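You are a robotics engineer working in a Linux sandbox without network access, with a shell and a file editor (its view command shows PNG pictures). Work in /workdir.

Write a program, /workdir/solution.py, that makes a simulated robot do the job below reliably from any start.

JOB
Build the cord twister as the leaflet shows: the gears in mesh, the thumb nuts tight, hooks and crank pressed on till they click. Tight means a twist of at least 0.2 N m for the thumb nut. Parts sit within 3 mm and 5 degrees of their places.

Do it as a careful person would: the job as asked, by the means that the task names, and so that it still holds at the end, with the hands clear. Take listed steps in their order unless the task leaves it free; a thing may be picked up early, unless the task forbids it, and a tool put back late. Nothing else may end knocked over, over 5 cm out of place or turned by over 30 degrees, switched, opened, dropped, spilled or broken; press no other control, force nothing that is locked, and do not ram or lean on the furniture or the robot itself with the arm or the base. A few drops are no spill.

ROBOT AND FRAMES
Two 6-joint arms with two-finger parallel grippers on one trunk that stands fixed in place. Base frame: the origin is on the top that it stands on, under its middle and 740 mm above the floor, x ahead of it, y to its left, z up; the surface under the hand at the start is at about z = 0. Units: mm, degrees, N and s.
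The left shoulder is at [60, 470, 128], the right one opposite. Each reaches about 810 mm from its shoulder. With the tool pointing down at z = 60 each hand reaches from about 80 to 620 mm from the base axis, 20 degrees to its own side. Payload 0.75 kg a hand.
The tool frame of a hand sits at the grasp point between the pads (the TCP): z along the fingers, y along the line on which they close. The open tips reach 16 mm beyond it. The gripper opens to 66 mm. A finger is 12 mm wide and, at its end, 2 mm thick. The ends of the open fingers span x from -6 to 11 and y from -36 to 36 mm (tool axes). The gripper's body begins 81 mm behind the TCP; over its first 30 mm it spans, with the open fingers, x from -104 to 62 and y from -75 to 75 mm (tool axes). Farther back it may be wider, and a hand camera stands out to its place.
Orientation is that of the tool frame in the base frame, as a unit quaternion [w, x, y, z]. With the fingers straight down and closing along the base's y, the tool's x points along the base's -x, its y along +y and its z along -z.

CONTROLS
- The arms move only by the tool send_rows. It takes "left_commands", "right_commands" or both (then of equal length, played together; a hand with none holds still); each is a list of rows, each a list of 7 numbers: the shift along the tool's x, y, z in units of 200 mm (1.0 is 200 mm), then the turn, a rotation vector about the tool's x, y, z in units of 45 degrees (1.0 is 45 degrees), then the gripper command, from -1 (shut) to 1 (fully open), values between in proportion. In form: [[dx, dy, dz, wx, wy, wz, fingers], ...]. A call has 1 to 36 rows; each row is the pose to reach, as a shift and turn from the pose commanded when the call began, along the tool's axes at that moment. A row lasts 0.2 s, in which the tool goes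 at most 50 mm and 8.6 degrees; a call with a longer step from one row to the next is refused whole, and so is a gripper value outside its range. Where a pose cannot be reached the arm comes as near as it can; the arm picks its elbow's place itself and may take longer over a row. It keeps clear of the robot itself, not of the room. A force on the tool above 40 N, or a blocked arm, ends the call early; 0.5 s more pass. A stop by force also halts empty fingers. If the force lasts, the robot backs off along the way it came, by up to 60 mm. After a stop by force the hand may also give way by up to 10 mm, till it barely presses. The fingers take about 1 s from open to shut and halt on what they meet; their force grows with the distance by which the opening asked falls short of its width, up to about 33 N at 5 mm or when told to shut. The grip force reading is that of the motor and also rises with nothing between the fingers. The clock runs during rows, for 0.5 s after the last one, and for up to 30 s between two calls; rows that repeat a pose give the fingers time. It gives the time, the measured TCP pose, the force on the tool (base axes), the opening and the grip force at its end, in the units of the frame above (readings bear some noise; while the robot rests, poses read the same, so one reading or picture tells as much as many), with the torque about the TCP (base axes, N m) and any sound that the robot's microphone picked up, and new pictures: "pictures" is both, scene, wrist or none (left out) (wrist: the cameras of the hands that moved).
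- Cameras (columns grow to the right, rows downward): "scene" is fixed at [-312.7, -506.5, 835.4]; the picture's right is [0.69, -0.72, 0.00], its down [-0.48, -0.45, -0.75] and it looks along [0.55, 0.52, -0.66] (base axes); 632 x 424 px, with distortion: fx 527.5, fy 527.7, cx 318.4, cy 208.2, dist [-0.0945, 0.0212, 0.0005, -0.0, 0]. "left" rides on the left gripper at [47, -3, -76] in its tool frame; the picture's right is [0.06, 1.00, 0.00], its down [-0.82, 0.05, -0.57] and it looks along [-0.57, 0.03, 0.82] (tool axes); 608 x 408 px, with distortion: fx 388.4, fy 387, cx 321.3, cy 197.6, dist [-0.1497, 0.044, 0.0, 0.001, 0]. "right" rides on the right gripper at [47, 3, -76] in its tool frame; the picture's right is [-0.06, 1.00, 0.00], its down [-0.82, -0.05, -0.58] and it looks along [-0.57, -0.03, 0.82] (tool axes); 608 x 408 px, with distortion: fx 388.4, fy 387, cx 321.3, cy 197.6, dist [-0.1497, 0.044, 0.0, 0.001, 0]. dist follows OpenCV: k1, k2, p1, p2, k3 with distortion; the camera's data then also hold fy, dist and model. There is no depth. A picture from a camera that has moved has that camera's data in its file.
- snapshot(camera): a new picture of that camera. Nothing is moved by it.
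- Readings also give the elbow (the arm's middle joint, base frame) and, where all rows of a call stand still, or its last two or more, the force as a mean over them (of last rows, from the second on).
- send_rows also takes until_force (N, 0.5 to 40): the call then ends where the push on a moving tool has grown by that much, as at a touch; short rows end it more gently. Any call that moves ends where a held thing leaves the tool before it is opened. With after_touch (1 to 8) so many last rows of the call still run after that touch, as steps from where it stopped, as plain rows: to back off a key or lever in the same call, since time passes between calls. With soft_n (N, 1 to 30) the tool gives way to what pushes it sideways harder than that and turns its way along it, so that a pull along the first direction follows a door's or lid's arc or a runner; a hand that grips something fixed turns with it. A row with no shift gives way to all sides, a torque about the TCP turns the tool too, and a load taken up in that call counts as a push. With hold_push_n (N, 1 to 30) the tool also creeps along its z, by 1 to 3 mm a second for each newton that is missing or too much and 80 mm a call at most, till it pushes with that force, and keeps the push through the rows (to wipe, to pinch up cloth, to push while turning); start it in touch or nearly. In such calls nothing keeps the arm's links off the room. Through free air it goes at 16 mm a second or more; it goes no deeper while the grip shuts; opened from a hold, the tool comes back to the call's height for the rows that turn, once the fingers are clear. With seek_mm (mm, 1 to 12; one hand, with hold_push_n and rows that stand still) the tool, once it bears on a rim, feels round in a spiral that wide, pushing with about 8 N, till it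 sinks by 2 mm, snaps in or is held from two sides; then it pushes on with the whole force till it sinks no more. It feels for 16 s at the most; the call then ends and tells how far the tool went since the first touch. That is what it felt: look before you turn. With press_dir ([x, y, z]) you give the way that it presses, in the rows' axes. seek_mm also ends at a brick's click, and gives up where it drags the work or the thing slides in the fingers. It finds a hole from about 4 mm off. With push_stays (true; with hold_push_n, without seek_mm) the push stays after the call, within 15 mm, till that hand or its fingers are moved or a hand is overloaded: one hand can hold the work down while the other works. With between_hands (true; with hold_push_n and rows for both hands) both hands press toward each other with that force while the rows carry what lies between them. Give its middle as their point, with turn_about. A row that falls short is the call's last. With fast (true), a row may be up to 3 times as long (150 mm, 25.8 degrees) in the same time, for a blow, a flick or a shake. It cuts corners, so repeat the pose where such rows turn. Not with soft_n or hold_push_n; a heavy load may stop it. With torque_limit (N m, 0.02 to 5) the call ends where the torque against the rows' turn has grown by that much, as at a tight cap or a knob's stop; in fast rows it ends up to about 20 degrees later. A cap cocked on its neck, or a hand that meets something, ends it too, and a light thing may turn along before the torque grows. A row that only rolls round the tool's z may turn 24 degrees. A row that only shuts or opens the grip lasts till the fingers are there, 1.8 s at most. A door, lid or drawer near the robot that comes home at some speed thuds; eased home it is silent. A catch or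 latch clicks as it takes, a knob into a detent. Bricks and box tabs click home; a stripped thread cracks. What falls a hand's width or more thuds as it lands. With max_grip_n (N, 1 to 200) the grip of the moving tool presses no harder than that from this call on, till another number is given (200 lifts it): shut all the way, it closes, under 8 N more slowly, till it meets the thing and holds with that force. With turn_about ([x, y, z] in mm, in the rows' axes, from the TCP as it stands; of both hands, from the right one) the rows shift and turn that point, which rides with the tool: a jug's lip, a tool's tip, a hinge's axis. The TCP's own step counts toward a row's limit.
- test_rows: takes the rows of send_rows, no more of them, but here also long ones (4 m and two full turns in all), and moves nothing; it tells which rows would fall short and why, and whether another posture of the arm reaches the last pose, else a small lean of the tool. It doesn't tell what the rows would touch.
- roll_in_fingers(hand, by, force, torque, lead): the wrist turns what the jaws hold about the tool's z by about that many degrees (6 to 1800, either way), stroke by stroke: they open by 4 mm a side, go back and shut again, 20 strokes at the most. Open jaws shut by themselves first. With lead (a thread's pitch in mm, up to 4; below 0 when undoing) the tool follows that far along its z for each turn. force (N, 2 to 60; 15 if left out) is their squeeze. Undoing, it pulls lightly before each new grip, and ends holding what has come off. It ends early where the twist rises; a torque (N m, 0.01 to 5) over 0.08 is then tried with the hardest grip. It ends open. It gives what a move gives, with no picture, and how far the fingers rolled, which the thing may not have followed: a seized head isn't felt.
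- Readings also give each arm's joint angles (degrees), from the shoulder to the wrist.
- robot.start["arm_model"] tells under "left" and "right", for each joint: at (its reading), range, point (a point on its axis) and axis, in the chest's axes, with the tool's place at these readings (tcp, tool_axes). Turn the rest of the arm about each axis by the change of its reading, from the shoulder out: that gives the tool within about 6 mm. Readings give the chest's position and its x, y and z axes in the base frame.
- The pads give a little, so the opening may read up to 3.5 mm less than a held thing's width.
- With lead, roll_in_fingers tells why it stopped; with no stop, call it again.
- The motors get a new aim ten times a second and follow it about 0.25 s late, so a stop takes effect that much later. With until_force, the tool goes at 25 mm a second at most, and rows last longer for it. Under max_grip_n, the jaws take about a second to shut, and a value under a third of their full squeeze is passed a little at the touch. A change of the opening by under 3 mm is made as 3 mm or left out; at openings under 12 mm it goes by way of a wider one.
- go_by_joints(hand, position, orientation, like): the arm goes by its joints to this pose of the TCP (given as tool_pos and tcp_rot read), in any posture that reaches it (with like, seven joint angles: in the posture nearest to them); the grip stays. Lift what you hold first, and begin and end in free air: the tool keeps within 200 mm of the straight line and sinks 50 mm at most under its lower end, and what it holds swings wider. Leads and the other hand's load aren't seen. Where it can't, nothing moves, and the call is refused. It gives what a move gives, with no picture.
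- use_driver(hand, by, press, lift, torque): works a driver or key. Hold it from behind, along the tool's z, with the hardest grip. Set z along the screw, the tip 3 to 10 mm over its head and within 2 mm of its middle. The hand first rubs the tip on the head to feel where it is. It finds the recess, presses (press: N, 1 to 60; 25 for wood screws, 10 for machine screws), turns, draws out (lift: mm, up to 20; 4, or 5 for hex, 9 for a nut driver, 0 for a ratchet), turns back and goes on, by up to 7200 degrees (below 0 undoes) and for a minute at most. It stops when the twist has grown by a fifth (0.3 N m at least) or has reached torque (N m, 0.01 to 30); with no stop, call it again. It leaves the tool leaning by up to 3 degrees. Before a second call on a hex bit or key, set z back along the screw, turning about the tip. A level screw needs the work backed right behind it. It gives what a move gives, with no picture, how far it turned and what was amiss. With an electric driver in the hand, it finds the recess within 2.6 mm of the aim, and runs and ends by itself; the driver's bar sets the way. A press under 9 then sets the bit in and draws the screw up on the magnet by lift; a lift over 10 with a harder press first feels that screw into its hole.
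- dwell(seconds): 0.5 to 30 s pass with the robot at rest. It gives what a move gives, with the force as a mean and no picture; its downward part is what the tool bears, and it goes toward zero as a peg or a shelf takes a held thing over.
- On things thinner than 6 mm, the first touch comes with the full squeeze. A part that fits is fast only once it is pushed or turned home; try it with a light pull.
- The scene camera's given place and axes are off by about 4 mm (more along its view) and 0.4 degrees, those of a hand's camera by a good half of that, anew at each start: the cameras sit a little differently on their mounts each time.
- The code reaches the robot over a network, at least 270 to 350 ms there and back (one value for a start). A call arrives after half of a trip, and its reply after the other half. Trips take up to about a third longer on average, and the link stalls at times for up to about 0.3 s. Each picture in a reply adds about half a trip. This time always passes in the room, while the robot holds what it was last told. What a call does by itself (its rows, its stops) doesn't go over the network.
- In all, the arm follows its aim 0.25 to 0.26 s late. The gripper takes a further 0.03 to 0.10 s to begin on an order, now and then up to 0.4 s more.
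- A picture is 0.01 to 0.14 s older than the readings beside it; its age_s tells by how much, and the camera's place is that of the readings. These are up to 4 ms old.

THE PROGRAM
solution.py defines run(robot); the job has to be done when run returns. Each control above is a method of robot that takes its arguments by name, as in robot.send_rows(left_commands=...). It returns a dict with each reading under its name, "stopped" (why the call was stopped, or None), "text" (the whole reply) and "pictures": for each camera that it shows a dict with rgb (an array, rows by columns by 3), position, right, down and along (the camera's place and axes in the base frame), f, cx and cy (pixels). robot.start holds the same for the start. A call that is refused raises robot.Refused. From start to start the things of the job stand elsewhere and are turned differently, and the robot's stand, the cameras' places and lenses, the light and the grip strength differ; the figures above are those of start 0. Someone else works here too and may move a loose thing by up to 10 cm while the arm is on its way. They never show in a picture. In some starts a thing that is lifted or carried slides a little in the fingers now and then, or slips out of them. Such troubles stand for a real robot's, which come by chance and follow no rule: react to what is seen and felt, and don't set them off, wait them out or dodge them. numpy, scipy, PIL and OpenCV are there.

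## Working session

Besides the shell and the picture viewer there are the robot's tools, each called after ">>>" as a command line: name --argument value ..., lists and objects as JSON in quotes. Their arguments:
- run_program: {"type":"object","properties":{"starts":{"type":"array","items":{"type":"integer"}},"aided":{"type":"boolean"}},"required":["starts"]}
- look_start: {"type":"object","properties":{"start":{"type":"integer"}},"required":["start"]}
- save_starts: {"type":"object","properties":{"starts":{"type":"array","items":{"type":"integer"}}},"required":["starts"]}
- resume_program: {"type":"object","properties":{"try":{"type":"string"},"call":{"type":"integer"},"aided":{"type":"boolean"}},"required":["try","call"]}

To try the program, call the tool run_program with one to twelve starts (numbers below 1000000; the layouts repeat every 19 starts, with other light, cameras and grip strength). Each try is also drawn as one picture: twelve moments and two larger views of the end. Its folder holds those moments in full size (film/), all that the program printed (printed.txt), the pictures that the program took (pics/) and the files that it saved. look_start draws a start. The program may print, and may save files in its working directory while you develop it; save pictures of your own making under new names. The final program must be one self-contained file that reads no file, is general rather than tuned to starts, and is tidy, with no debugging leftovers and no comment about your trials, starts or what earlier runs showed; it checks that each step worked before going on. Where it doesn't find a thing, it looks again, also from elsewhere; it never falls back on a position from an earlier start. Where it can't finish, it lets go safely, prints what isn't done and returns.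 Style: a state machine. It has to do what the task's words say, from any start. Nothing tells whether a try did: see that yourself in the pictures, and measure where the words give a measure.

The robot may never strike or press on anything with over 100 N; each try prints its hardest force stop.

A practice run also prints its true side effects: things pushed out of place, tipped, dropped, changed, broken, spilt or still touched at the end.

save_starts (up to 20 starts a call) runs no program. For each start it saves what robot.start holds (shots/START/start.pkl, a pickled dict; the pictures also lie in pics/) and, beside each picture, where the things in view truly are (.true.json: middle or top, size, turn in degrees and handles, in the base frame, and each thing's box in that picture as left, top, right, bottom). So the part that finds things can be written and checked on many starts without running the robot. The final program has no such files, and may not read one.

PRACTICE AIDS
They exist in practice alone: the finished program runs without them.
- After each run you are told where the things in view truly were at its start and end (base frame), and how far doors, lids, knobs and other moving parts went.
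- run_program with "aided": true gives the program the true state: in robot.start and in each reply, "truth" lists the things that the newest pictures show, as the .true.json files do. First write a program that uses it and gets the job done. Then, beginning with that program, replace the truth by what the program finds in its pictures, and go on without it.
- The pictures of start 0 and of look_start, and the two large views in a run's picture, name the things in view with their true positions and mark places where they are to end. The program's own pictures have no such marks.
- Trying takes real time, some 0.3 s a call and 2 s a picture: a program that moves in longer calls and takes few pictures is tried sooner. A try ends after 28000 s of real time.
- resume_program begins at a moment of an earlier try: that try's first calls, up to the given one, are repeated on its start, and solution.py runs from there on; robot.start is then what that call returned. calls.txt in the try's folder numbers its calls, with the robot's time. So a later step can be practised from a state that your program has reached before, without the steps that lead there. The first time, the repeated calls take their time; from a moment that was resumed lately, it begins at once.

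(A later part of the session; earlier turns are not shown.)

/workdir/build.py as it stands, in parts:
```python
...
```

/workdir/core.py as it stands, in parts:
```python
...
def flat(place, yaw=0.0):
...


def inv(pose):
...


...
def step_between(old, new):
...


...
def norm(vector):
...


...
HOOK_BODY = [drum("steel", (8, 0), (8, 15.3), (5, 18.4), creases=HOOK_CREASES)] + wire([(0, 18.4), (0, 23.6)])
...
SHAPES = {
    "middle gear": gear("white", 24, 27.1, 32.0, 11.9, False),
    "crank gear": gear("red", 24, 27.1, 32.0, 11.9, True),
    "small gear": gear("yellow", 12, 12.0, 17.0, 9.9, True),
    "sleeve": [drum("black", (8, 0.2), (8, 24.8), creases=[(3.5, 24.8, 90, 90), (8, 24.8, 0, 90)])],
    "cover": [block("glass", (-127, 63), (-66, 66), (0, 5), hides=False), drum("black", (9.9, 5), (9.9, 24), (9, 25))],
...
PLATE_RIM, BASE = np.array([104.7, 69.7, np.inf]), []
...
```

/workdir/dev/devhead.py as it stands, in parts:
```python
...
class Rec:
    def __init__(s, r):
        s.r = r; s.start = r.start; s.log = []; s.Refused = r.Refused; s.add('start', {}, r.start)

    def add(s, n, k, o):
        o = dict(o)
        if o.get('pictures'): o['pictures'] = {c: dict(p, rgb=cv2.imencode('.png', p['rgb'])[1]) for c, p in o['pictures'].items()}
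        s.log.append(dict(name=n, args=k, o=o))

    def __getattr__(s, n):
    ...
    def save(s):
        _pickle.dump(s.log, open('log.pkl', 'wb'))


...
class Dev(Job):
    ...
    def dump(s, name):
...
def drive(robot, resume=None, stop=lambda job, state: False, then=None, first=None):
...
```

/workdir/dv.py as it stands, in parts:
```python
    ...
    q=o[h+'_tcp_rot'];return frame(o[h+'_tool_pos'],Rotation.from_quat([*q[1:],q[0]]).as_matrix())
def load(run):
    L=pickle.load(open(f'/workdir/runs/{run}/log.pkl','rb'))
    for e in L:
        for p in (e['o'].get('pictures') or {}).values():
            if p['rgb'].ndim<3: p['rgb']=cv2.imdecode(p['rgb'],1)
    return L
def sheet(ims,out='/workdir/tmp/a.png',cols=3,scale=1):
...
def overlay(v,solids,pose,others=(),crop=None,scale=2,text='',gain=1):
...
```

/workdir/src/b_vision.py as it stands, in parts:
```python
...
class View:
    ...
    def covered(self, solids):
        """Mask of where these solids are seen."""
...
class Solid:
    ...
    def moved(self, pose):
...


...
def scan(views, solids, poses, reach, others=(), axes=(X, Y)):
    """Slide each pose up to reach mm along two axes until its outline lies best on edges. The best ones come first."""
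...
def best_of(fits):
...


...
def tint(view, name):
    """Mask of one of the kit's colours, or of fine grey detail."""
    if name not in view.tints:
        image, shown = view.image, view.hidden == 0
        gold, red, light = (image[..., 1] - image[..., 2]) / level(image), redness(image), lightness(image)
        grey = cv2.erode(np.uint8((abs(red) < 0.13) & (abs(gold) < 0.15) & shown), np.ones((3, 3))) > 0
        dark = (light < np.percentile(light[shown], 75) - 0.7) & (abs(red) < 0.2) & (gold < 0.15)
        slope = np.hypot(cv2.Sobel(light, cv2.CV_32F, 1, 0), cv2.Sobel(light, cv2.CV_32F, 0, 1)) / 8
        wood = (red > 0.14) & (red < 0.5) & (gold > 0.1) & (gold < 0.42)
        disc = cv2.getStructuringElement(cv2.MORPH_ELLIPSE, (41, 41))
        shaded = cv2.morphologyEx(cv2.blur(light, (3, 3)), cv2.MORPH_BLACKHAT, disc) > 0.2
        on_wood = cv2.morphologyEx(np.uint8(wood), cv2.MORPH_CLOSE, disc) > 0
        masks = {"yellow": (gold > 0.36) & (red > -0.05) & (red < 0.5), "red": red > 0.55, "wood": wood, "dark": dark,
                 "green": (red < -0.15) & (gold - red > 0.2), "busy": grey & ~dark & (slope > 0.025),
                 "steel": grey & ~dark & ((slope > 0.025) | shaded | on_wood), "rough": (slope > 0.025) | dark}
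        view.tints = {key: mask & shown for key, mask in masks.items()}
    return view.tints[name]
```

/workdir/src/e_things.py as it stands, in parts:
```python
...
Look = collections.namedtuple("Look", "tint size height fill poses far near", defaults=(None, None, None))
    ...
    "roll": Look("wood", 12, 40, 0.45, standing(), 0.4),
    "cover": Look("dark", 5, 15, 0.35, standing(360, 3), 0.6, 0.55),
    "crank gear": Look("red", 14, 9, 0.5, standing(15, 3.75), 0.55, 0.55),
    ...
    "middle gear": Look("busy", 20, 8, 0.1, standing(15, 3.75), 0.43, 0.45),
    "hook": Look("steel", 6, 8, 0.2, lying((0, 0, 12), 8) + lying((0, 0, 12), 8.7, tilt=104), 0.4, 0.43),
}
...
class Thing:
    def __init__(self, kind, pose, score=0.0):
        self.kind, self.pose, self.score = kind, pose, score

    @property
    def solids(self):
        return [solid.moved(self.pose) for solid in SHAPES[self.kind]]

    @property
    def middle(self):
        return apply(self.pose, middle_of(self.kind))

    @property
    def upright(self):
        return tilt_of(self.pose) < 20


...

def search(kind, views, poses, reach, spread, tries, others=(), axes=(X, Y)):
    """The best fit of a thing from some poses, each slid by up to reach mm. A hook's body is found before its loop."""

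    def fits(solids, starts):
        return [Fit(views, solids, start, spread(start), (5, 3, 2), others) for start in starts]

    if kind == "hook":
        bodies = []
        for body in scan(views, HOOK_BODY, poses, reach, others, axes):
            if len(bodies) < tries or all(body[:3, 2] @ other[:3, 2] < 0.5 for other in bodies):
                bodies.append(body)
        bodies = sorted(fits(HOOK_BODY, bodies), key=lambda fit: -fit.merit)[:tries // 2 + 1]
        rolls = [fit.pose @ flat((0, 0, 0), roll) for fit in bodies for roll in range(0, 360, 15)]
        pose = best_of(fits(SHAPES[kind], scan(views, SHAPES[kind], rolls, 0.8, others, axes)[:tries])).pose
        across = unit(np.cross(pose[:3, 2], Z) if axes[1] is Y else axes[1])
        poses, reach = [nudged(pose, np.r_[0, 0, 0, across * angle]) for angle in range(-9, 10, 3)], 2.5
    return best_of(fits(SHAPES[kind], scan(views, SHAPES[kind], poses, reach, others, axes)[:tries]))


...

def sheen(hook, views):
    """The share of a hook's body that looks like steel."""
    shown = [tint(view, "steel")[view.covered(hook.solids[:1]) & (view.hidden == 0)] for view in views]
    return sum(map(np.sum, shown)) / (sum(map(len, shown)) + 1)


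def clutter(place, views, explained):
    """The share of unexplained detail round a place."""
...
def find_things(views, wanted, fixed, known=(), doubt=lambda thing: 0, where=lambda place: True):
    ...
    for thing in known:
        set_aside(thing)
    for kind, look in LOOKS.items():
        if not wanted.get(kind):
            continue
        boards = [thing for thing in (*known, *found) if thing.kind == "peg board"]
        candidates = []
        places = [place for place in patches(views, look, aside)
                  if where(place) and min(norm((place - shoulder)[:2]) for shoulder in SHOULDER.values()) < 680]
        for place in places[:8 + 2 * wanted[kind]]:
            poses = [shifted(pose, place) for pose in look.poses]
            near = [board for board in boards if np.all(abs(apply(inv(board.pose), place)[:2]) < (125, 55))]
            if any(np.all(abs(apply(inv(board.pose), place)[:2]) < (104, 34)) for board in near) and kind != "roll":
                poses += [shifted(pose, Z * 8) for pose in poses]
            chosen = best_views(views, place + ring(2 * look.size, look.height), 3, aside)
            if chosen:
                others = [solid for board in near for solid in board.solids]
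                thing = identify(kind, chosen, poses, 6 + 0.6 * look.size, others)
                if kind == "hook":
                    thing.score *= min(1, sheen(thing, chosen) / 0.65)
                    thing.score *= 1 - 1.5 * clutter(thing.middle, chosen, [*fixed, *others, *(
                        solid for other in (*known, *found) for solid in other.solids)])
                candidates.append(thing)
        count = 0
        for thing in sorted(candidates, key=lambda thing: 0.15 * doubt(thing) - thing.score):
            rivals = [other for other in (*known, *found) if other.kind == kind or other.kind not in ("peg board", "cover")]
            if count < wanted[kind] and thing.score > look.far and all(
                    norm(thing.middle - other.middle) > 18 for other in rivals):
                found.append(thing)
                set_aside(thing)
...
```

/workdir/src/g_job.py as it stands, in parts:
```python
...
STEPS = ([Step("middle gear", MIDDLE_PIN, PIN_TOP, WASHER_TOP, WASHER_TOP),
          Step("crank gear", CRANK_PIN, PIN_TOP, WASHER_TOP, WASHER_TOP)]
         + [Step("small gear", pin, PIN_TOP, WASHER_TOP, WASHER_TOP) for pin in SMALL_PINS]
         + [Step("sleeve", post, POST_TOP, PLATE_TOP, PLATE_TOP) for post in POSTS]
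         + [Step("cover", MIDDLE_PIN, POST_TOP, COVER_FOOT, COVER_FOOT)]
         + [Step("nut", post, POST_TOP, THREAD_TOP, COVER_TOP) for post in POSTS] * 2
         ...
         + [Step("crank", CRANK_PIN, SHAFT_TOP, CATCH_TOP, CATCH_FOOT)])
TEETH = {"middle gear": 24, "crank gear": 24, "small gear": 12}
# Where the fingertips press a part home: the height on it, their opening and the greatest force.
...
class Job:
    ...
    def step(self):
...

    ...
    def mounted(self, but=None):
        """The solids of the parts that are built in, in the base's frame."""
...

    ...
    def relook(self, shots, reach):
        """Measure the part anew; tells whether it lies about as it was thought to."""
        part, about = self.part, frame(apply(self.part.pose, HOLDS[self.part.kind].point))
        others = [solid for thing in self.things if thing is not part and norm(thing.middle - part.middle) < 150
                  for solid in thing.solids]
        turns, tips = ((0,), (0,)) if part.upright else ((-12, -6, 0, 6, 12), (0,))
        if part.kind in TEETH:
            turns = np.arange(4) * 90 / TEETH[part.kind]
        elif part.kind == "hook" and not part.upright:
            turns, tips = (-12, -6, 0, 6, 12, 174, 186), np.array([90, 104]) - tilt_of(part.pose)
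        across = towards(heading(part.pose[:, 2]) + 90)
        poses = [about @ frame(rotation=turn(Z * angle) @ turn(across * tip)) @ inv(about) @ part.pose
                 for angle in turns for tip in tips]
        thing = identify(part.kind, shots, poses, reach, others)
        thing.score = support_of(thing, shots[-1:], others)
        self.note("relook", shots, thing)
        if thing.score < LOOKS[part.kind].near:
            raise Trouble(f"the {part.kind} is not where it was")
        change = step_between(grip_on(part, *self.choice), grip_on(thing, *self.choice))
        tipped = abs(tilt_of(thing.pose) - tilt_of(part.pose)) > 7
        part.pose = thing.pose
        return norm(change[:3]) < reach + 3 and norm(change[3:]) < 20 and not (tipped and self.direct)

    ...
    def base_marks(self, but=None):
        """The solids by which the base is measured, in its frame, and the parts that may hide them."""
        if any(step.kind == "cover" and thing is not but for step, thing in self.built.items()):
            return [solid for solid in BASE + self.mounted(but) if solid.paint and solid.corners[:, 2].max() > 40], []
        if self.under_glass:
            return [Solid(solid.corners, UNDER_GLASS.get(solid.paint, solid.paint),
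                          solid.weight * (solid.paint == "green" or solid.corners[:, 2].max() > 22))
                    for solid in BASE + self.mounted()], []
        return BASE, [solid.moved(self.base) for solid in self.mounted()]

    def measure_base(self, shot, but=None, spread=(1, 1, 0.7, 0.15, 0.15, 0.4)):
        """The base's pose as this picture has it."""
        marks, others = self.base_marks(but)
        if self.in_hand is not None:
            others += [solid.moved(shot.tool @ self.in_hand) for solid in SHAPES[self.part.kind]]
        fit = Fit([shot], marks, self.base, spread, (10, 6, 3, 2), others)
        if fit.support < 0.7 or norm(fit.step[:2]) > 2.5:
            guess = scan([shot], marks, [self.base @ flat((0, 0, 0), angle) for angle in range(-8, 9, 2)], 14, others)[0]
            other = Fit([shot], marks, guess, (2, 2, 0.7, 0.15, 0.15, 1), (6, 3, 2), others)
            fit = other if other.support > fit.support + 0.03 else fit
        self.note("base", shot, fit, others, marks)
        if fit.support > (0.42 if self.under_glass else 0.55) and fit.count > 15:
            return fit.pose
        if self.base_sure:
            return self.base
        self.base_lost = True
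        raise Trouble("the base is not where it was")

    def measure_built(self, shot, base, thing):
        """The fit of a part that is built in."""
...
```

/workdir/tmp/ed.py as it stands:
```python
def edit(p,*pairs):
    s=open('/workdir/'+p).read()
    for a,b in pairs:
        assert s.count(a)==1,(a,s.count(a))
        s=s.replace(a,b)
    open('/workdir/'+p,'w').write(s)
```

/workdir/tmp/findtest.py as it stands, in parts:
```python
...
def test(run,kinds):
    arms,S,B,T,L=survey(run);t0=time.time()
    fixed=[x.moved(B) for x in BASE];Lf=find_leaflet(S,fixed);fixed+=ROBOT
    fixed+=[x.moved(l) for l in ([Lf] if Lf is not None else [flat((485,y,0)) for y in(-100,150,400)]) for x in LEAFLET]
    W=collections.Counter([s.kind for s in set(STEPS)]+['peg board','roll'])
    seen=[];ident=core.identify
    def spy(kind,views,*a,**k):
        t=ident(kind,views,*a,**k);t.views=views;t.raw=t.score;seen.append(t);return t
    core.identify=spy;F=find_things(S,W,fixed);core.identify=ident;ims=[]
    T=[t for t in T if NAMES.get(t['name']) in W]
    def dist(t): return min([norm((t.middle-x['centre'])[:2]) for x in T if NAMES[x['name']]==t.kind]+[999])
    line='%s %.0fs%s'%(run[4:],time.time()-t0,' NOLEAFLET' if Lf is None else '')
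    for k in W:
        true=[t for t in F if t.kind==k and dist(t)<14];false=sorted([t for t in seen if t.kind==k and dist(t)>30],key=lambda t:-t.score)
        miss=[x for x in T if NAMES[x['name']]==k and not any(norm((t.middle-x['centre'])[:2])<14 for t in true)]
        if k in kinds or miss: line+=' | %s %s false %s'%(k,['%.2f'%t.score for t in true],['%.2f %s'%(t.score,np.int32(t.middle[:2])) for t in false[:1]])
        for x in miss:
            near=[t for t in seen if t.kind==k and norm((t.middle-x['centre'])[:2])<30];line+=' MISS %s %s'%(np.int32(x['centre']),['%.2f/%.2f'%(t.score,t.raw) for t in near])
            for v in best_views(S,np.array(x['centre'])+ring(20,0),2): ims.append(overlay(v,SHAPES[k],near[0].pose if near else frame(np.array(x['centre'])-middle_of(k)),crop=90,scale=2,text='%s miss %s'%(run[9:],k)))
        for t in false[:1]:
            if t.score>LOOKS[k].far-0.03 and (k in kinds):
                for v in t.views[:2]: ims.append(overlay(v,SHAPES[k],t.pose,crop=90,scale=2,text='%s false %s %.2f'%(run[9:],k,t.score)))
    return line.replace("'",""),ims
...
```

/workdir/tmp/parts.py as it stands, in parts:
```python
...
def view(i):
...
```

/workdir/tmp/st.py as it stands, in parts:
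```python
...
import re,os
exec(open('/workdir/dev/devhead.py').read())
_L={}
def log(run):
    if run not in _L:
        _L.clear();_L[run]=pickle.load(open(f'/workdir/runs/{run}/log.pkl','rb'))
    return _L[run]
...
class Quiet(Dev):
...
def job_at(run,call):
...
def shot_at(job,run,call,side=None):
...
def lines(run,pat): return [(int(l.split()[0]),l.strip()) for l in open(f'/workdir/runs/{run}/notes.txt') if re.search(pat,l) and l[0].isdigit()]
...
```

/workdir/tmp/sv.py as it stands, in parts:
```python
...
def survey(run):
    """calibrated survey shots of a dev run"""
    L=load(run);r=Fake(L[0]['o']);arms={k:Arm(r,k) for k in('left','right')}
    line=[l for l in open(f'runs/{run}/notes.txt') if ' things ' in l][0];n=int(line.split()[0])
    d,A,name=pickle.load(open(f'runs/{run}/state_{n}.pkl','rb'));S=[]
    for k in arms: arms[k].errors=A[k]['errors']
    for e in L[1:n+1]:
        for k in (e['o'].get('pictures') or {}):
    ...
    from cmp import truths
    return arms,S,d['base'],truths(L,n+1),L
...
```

View /workdir/tmp/a.png

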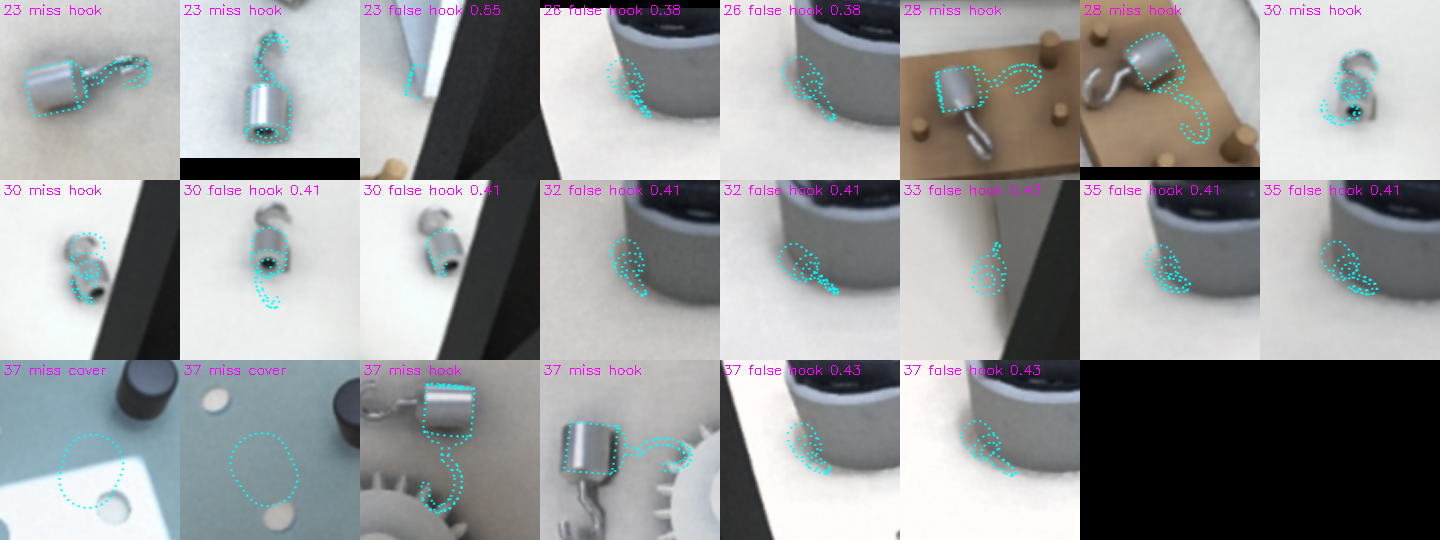

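```bash
cd /workdir; PYTHONPATH=$PYTHONPATH:tmp python3 - <<'E'
from ed import edit
edit('src/b_vision.py',('''        masks = {"yellow"''','''        on_glass = cv2.dilate(np.uint8((red < -0.08) & (gold < 0) & ~dark), disc) > 0
        masks = {"yellow"'''),('''"dark": dark,
''','''"dark": dark,
                 "knob": dark & on_glass,
'''))
edit('src/e_things.py',('Look("dark", 5, 15,','Look("knob", 5, 15,'),
('''        bodies = []
        for body in scan(views, HOOK_BODY, poses, reach, others, axes):
            if len(bodies) < tries or all(body[:3, 2] @ other[:3, 2] < 0.5 for other in bodies):
                bodies.append(body)
        bodies = sorted(fits(HOOK_BODY, bodies), key=lambda fit: -fit.merit)[:tries // 2 + 1]
        rolls = [fit.pose @ flat((0, 0, 0), roll) for fit in bodies for roll in range(0, 360, 15)]
        pose = best_of(fits(SHAPES[kind], scan(views, SHAPES[kind], rolls, 0.8, others, axes)[:tries])).pose
''','''        bodies = fits(HOOK_BODY, varied(scan(views, HOOK_BODY, poses, reach, others, axes), tries))
        bodies = varied([fit.pose for fit in sorted(bodies, key=lambda fit: -fit.merit)], tries // 2 + 1)
        if sheen(bodies[0], views) < 0.3:
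            return fits(SHAPES[kind], bodies[:1])[0]
        rolls = [body @ flat((0, 0, 0), roll) for body in bodies for roll in range(0, 360, 20)]
        pose = best_of(fits(SHAPES[kind], varied(scan(views, SHAPES[kind], rolls, 1.5, others, axes), tries))).pose
'''),
('''def search(''','''def varied(poses, count):
    """The first so many poses, and after them the first that points in each other direction."""
    chosen = poses[:count]
    for pose in poses[count:]:
        if all(pose[:3, 2] @ other[:3, 2] < 0.5 for other in chosen):
            chosen.append(pose)
    return chosen


def sheen(pose, views):
    """How much of the body of a hook at this pose looks like steel."""
    shown = [tint(view, "steel")[view.covered([HOOK_BODY[0].moved(pose)]) & (view.hidden == 0)] for view in views]
    return sum(map(np.sum, shown)) / (sum(map(len, shown)) + 150)


def search('''),
('''def sheen(hook, views):
    """The share of a hook's body that looks like steel."""
    shown = [tint(view, "steel")[view.covered(hook.solids[:1]) & (view.hidden == 0)] for view in views]
    return sum(map(np.sum, shown)) / (sum(map(len, shown)) + 1)


''',''),('min(1, sheen(thing, chosen) / 0.65)','min(1, sheen(thing.pose, chosen) / 0.6)'),
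('''if where(place) and min(''','''if where(place) and norm(place) > 64 and min('''))
edit('src/g_job.py',('''turns, tips = (-12, -6, 0, 6, 12, 174, 186), np''','''turns, tips = range(0, 360, 10) if reach > 5 else turns, np'''))
edit('tmp/findtest.py',("dist(t)<14]","dist(t)<9]"),("[:2])<14 for","[:2])<9 for"))
E
python3 build.py; PYTHONPATH=$PYTHONPATH:. python3 tmp/findtest.py hook '033_*' '014_*' '008_*'
```

```text
start23 22s | hook [0.60, 0.56, 0.48] false [0.34 [ 535 -382]]
start26 20s | hook [0.72, 0.70, 0.58] false [0.33 [ 283 -431]]
start27 21s | hook [0.65, 0.61, 0.57] false [0.31 [ 316 -381]] | small gear [0.84] false [0.21 [ 221 -312]] MISS [410 431  21] [0.89/0.89] MISS [214 489  21] [0.92/0.92] | crank gear [] false [] MISS [562 411  21] [0.96/0.96]
start28 22s | hook [0.69, 0.63, 0.53] false [0.32 [ 277 -387]]
start30 23s | hook [0.61, 0.57, 0.51] false [0.34 [ 322 -386]]
start32 26s | hook [0.64, 0.60, 0.56] false [0.32 [ 279 -379]] | sleeve [0.95, 0.95] false [0.35 [ 299 -413]] MISS [353 345  13] [0.94/0.94] | small gear [0.85] false [0.31 [ 389 -406]] MISS [274 421  21] [0.83/0.83] MISS [243 538  21] [0.90/0.90]
start33 20s | hook [0.69, 0.60, 0.56] false [0.43 [570 428]]
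start34 22s | nut [0.89, 0.83] false [0.54 [ 227 -313]] MISS [214 515   7] [0.87/0.87] | hook [0.71, 0.68, 0.52] false [0.27 [ 321 -406]] | sleeve [0.95, 0.95] false [0.32 [ 294 -414]] MISS [171 432  13] [0.70/0.70] | small gear [0.89] false [0.19 [178 299]] MISS [405 359  21] [0.91/0.91] MISS [293 418  21] [0.87/0.87] | crank gear [] false [] MISS [346 531  21] [0.96/0.96]
start35 23s | hook [0.65, 0.64, 0.43] false [0.30 [ 304 -376]]
start37 26s | hook [0.70, 0.60] false [0.36 [ 422 -220]] MISS [303 379   8] [0.37/0.42]
start0 19s | hook [0.70, 0.58, 0.56] false [0.37 [ 279 -378]]
start1 22s | hook [0.69, 0.64, 0.62] false [0.32 [ 278 -381]]
start2 22s | hook [0.60, 0.60, 0.49] false [0.37 [609 348]]
start4 24s | hook [0.53, 0.52, 0.52] false [0.27 [ 307 -371]]
start5 25s | hook [0.66, 0.64, 0.51] false [0.30 [ 280 -384]]
start6 24s | hook [0.66, 0.65, 0.53] false [0.34 [587 402]]
start7 23s | hook [0.64, 0.62, 0.52] false [0.40 [ 280 -434]]
start8 22s | hook [0.61, 0.57, 0.53] false [0.37 [557 285]] | sleeve [0.94, 0.87] false [0.35 [ 293 -414]] MISS [462 341  13] [0.95/0.95] | small gear [0.83] false [0.21 [119 116]] MISS [410 431  21] [0.89/0.89] MISS [214 489  21] [0.89/0.89] | crank gear [] false [] MISS [562 411  21] [0.95/0.95]
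start3 22s | hook [0.68, 0.67, 0.60] false [0.33 [ 303 -375]]
start9 22s | hook [0.60, 0.51, 0.45] false [0.34 [535 229]]
```

View /workdir/tmp/a.png

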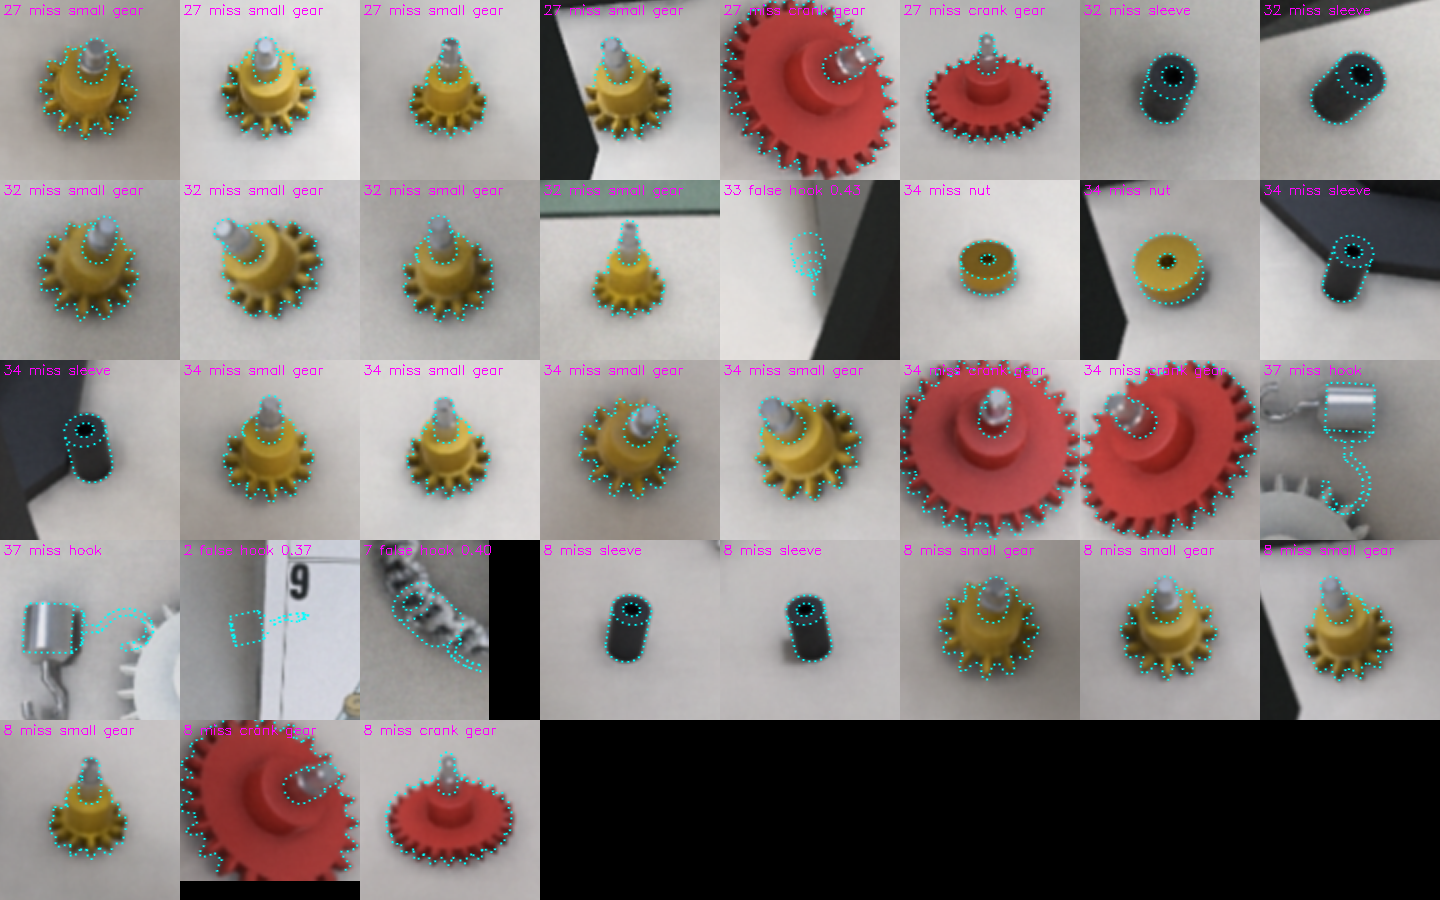

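```bash
cd /workdir; PYTHONPATH=$PYTHONPATH:tmp python3 - <<'E'
from ed import edit
edit('src/e_things.py',('''                others = [solid for board in near for solid in board.solids]
''','''                others = [solid for other in (*known, *found) for solid in other.solids
                          if other in near or kind == "hook" and norm(other.middle - place) < 90]
'''),('''clutter(thing.middle, chosen, [*fixed, *others, *(
                        solid for other in (*known, *found) for solid in other.solids)])''','''clutter(thing.middle, chosen, [*fixed, *others])'''),
('''if other in near or kind == "hook" and norm(other.middle - place) < 90]''','''if other in near or kind == "hook" and norm(other.middle - place) < 180]'''),('tilt=104), 0.4, 0.43)','tilt=104), 0.38, 0.45)'))
edit('src/g_job.py',('''    @property
    def under_glass(self):
        return self.in_hand is not None and self.part.kind == "cover"

''',''),('''        if any(step.kind == "cover" and thing is not but for step, thing in self.built.items()):
''','''        if self.done > COVER_STEP:
'''),('''        if self.under_glass:
''','''        if self.done == COVER_STEP:
'''),('''for solid in BASE + self.mounted()], []''','''for solid in BASE + self.mounted(self.built.get(self.step))], []'''),
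('(0.42 if self.under_glass else 0.55)','(0.42 if self.done == COVER_STEP else 0.55)'),
('''TEETH = {''','''COVER_STEP = [step.kind for step in STEPS].index("cover")
TEETH = {'''))
edit('tmp/findtest.py',("dist(t)<9]","dist(t)<14]"),("[:2])<9 for","[:2])<14 for"))
E
python3 build.py; sed -n '/def base_marks/,/def measure_built/p' src/g_job.py; cat > tmp/x2.py <<'E'
from st import *
ims=[]
for r in ('031_start3','032_start3'):
  for n,_ in lines(r,'CHECK (9|11) ')[:3]:
    j=job_at(r,n);c=[k for k,l in lines(r,r' base \d') if k>=n][0];s=shot_at(j,r,c);j.done=8;cov=j.built[STEPS[8]];j.built={k:v for k,v in j.built.items() if k.kind!='nut'}
    try: b=j.measure_base(s,cov,(3,3,.7,.15,.15,2))
    except Trouble: print('lost')
    _,s,f,o,m=Quiet.notes[-1];g=j.measure_built(s,f.pose,cov);print(r,c,'%.2f n%d'%(f.support,f.count),step_between(j.base,f.pose),'%.2f'%g.support,step_between(cov.pose,inv(f.pose)@g.pose))
    ims.append(overlay(s,m,f.pose,o,scale=1,text='%s %.2f'%(r,f.support)))
sheet(ims[:3],cols=3)
E
PYTHONPATH=$PYTHONPATH:.:tmp python3 tmp/x2.py; cp tmp/a.png tmp/b.png; PYTHONPATH=$PYTHONPATH:. python3 tmp/findtest.py hook '033_start37' '033_start35' '008_start9' '014_start4'
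```

```text
    def base_marks(self, but=None):
        """The solids by which the base is measured, in its frame, and the parts that may hide them."""
        if self.done > COVER_STEP:
            return [solid for solid in BASE + self.mounted(but) if solid.paint and solid.corners[:, 2].max() > 40], []
        if self.done == COVER_STEP:
            return [Solid(solid.corners, UNDER_GLASS.get(solid.paint, solid.paint),
                          solid.weight * (solid.paint == "green" or solid.corners[:, 2].max() > 22))
                    for solid in BASE + self.mounted(self.built.get(self.step))], []
        return BASE, [solid.moved(self.base) for solid in self.mounted()]

    def measure_base(self, shot, but=None, spread=(1, 1, 0.7, 0.15, 0.15, 0.4)):
        """The base's pose as this picture has it."""
        marks, others = self.base_marks(but)
        if self.in_hand is not None:
            others += [solid.moved(shot.tool @ self.in_hand) for solid in SHAPES[self.part.kind]]
        fit = Fit([shot], marks, self.base, spread, (10, 6, 3, 2), others)
        if fit.support < 0.7 or norm(fit.step[:2]) > 2.5:
            guess = scan([shot], marks, [self.base @ flat((0, 0, 0), angle) for angle in range(-8, 9, 2)], 14, others)[0]
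            other = Fit([shot], marks, guess, (2, 2, 0.7, 0.15, 0.15, 1), (6, 3, 2), others)
            fit = other if other.support > fit.support + 0.03 else fit
        self.note("base", shot, fit, others, marks)
        if fit.support > (0.42 if self.done == COVER_STEP else 0.55) and fit.count > 15:
            return fit.pose
        if self.base_sure:
            return self.base
        self.base_lost = True
        raise Trouble("the base is not where it was")

    def measure_built(self, shot, base, thing):
031_start3 265 0.70 n413 [-0.23 -0.    0.1  -0.08  0.13 -0.03] 0.89 [ 0.2  -0.02  0.12  0.04  0.51 -0.09]
lost
031_start3 313 0.33 n195 [ 10.8  -14.27   0.21  -0.04  -0.01  -3.14] 0.55 [-0.51  0.73 -0.57 -0.3  -0.19 -0.46]
031_start3 339 0.68 n411 [ 1.76 -1.58  0.01 -0.06  0.04  0.32] 0.79 [ 0.3  -0.42  0.28  0.32  0.76  0.06]
032_start3 327 0.70 n419 [ 1.89 -0.93  0.06 -0.05  0.08  0.79] 0.95 [ 0.01 -0.02  0.23 -0.15  0.4  -0.21]
032_start3 472 0.63 n369 [-0.34 -0.32  0.2  -0.08  0.04  0.03] 0.86 [ 0.3   0.26 -0.11 -0.24  0.45 -0.11]
032_start3 532 0.65 n397 [ 2.21 -2.34 -0.14 -0.13  0.04 -1.62] 0.77 [-0.03 -0.43  0.41  0.12  0.65 -0.07]
start37 28s | hook [0.70, 0.60, 0.41] false [0.37 [ 411 -213]]
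start35 24s | hook [0.65, 0.64, 0.43] false [0.30 [ 304 -376]]
start9 24s | hook [0.60, 0.51, 0.45] false [0.34 [535 229]]
start4 23s | hook [0.53, 0.52, 0.52] false [0.27 [ 307 -371]]
```

View /workdir/tmp/b.png

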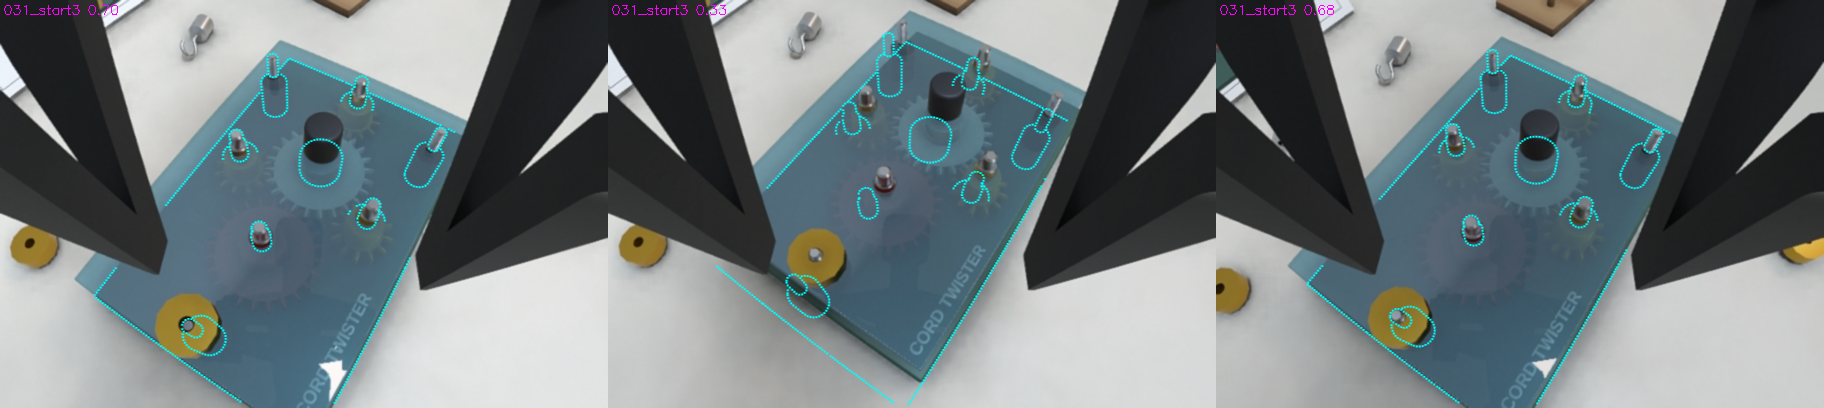

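```bash
cd /workdir; awk 'NR%6==1{printf "%s ",$3}' tmp/mem.log; echo; PYTHONPATH=$PYTHONPATH:tmp python3 - <<'E'
from ed import edit
edit('dev/devhead.py',("s.r = r; s.start = r.start; s.log = [];","s.file = open('log.pkl', 'wb'); s.r = r; s.start = r.start; s.log = [];"),
("        s.log.append(dict(name=n, args=k, o=o))\n","        _pickle.dump(dict(name=n, args=k, o=o), s.file); s.file.flush(); s.log.append(dict(name=n, o={x: o[x] for x in ('time', 'left_tool_pos', 'right_tool_pos') if x in o}))\n"),
("        _pickle.dump(s.log, open('log.pkl', 'wb'))","        s.file.close()"))
edit('dv.py',("def load(run):\n    L=pickle.load(open(f'/workdir/runs/{run}/log.pkl','rb'))","""def rawlog(run):
    f=open(f'/workdir/runs/{run}/log.pkl','rb');L=pickle.load(f)
    if isinstance(L,list): return L
    L=[L]
    try:
        while 1: L.append(pickle.load(f))
    except Exception: return L
def load(run,upto=None):
    L=rawlog(run)[:upto]"""))
edit('tmp/st.py',("pickle.load(open(f'/workdir/runs/{run}/log.pkl','rb'))","rawlog(run)"))
edit('tmp/sv.py',("L=load(run);r=","L=load(run,60);r="))
E
cat > dev/full.py <<'E'
def _halt(job, name):
    return job.robot.log[-1]['o'].get('time', 0) > 2300 or job.troubles > 5.9


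def run(robot):
    drive(robot, stop=_halt)
E
python3 build.py dev/full.py; du -sh runs; df -h /workdir | tail -1; (for i in $(seq 400); do free -m | sed -n 2p; sleep 20; done > tmp/mem.log 2>&1 &)
```

```text
329 644 1390 2113 3012 3615 3252 3255 3271 3286 3286 3298 3308 1340 700 368 1118 1094 1075 1018 1036 
2.3G	runs
/dev/vda        252G  4.8G   77G   6% /
```

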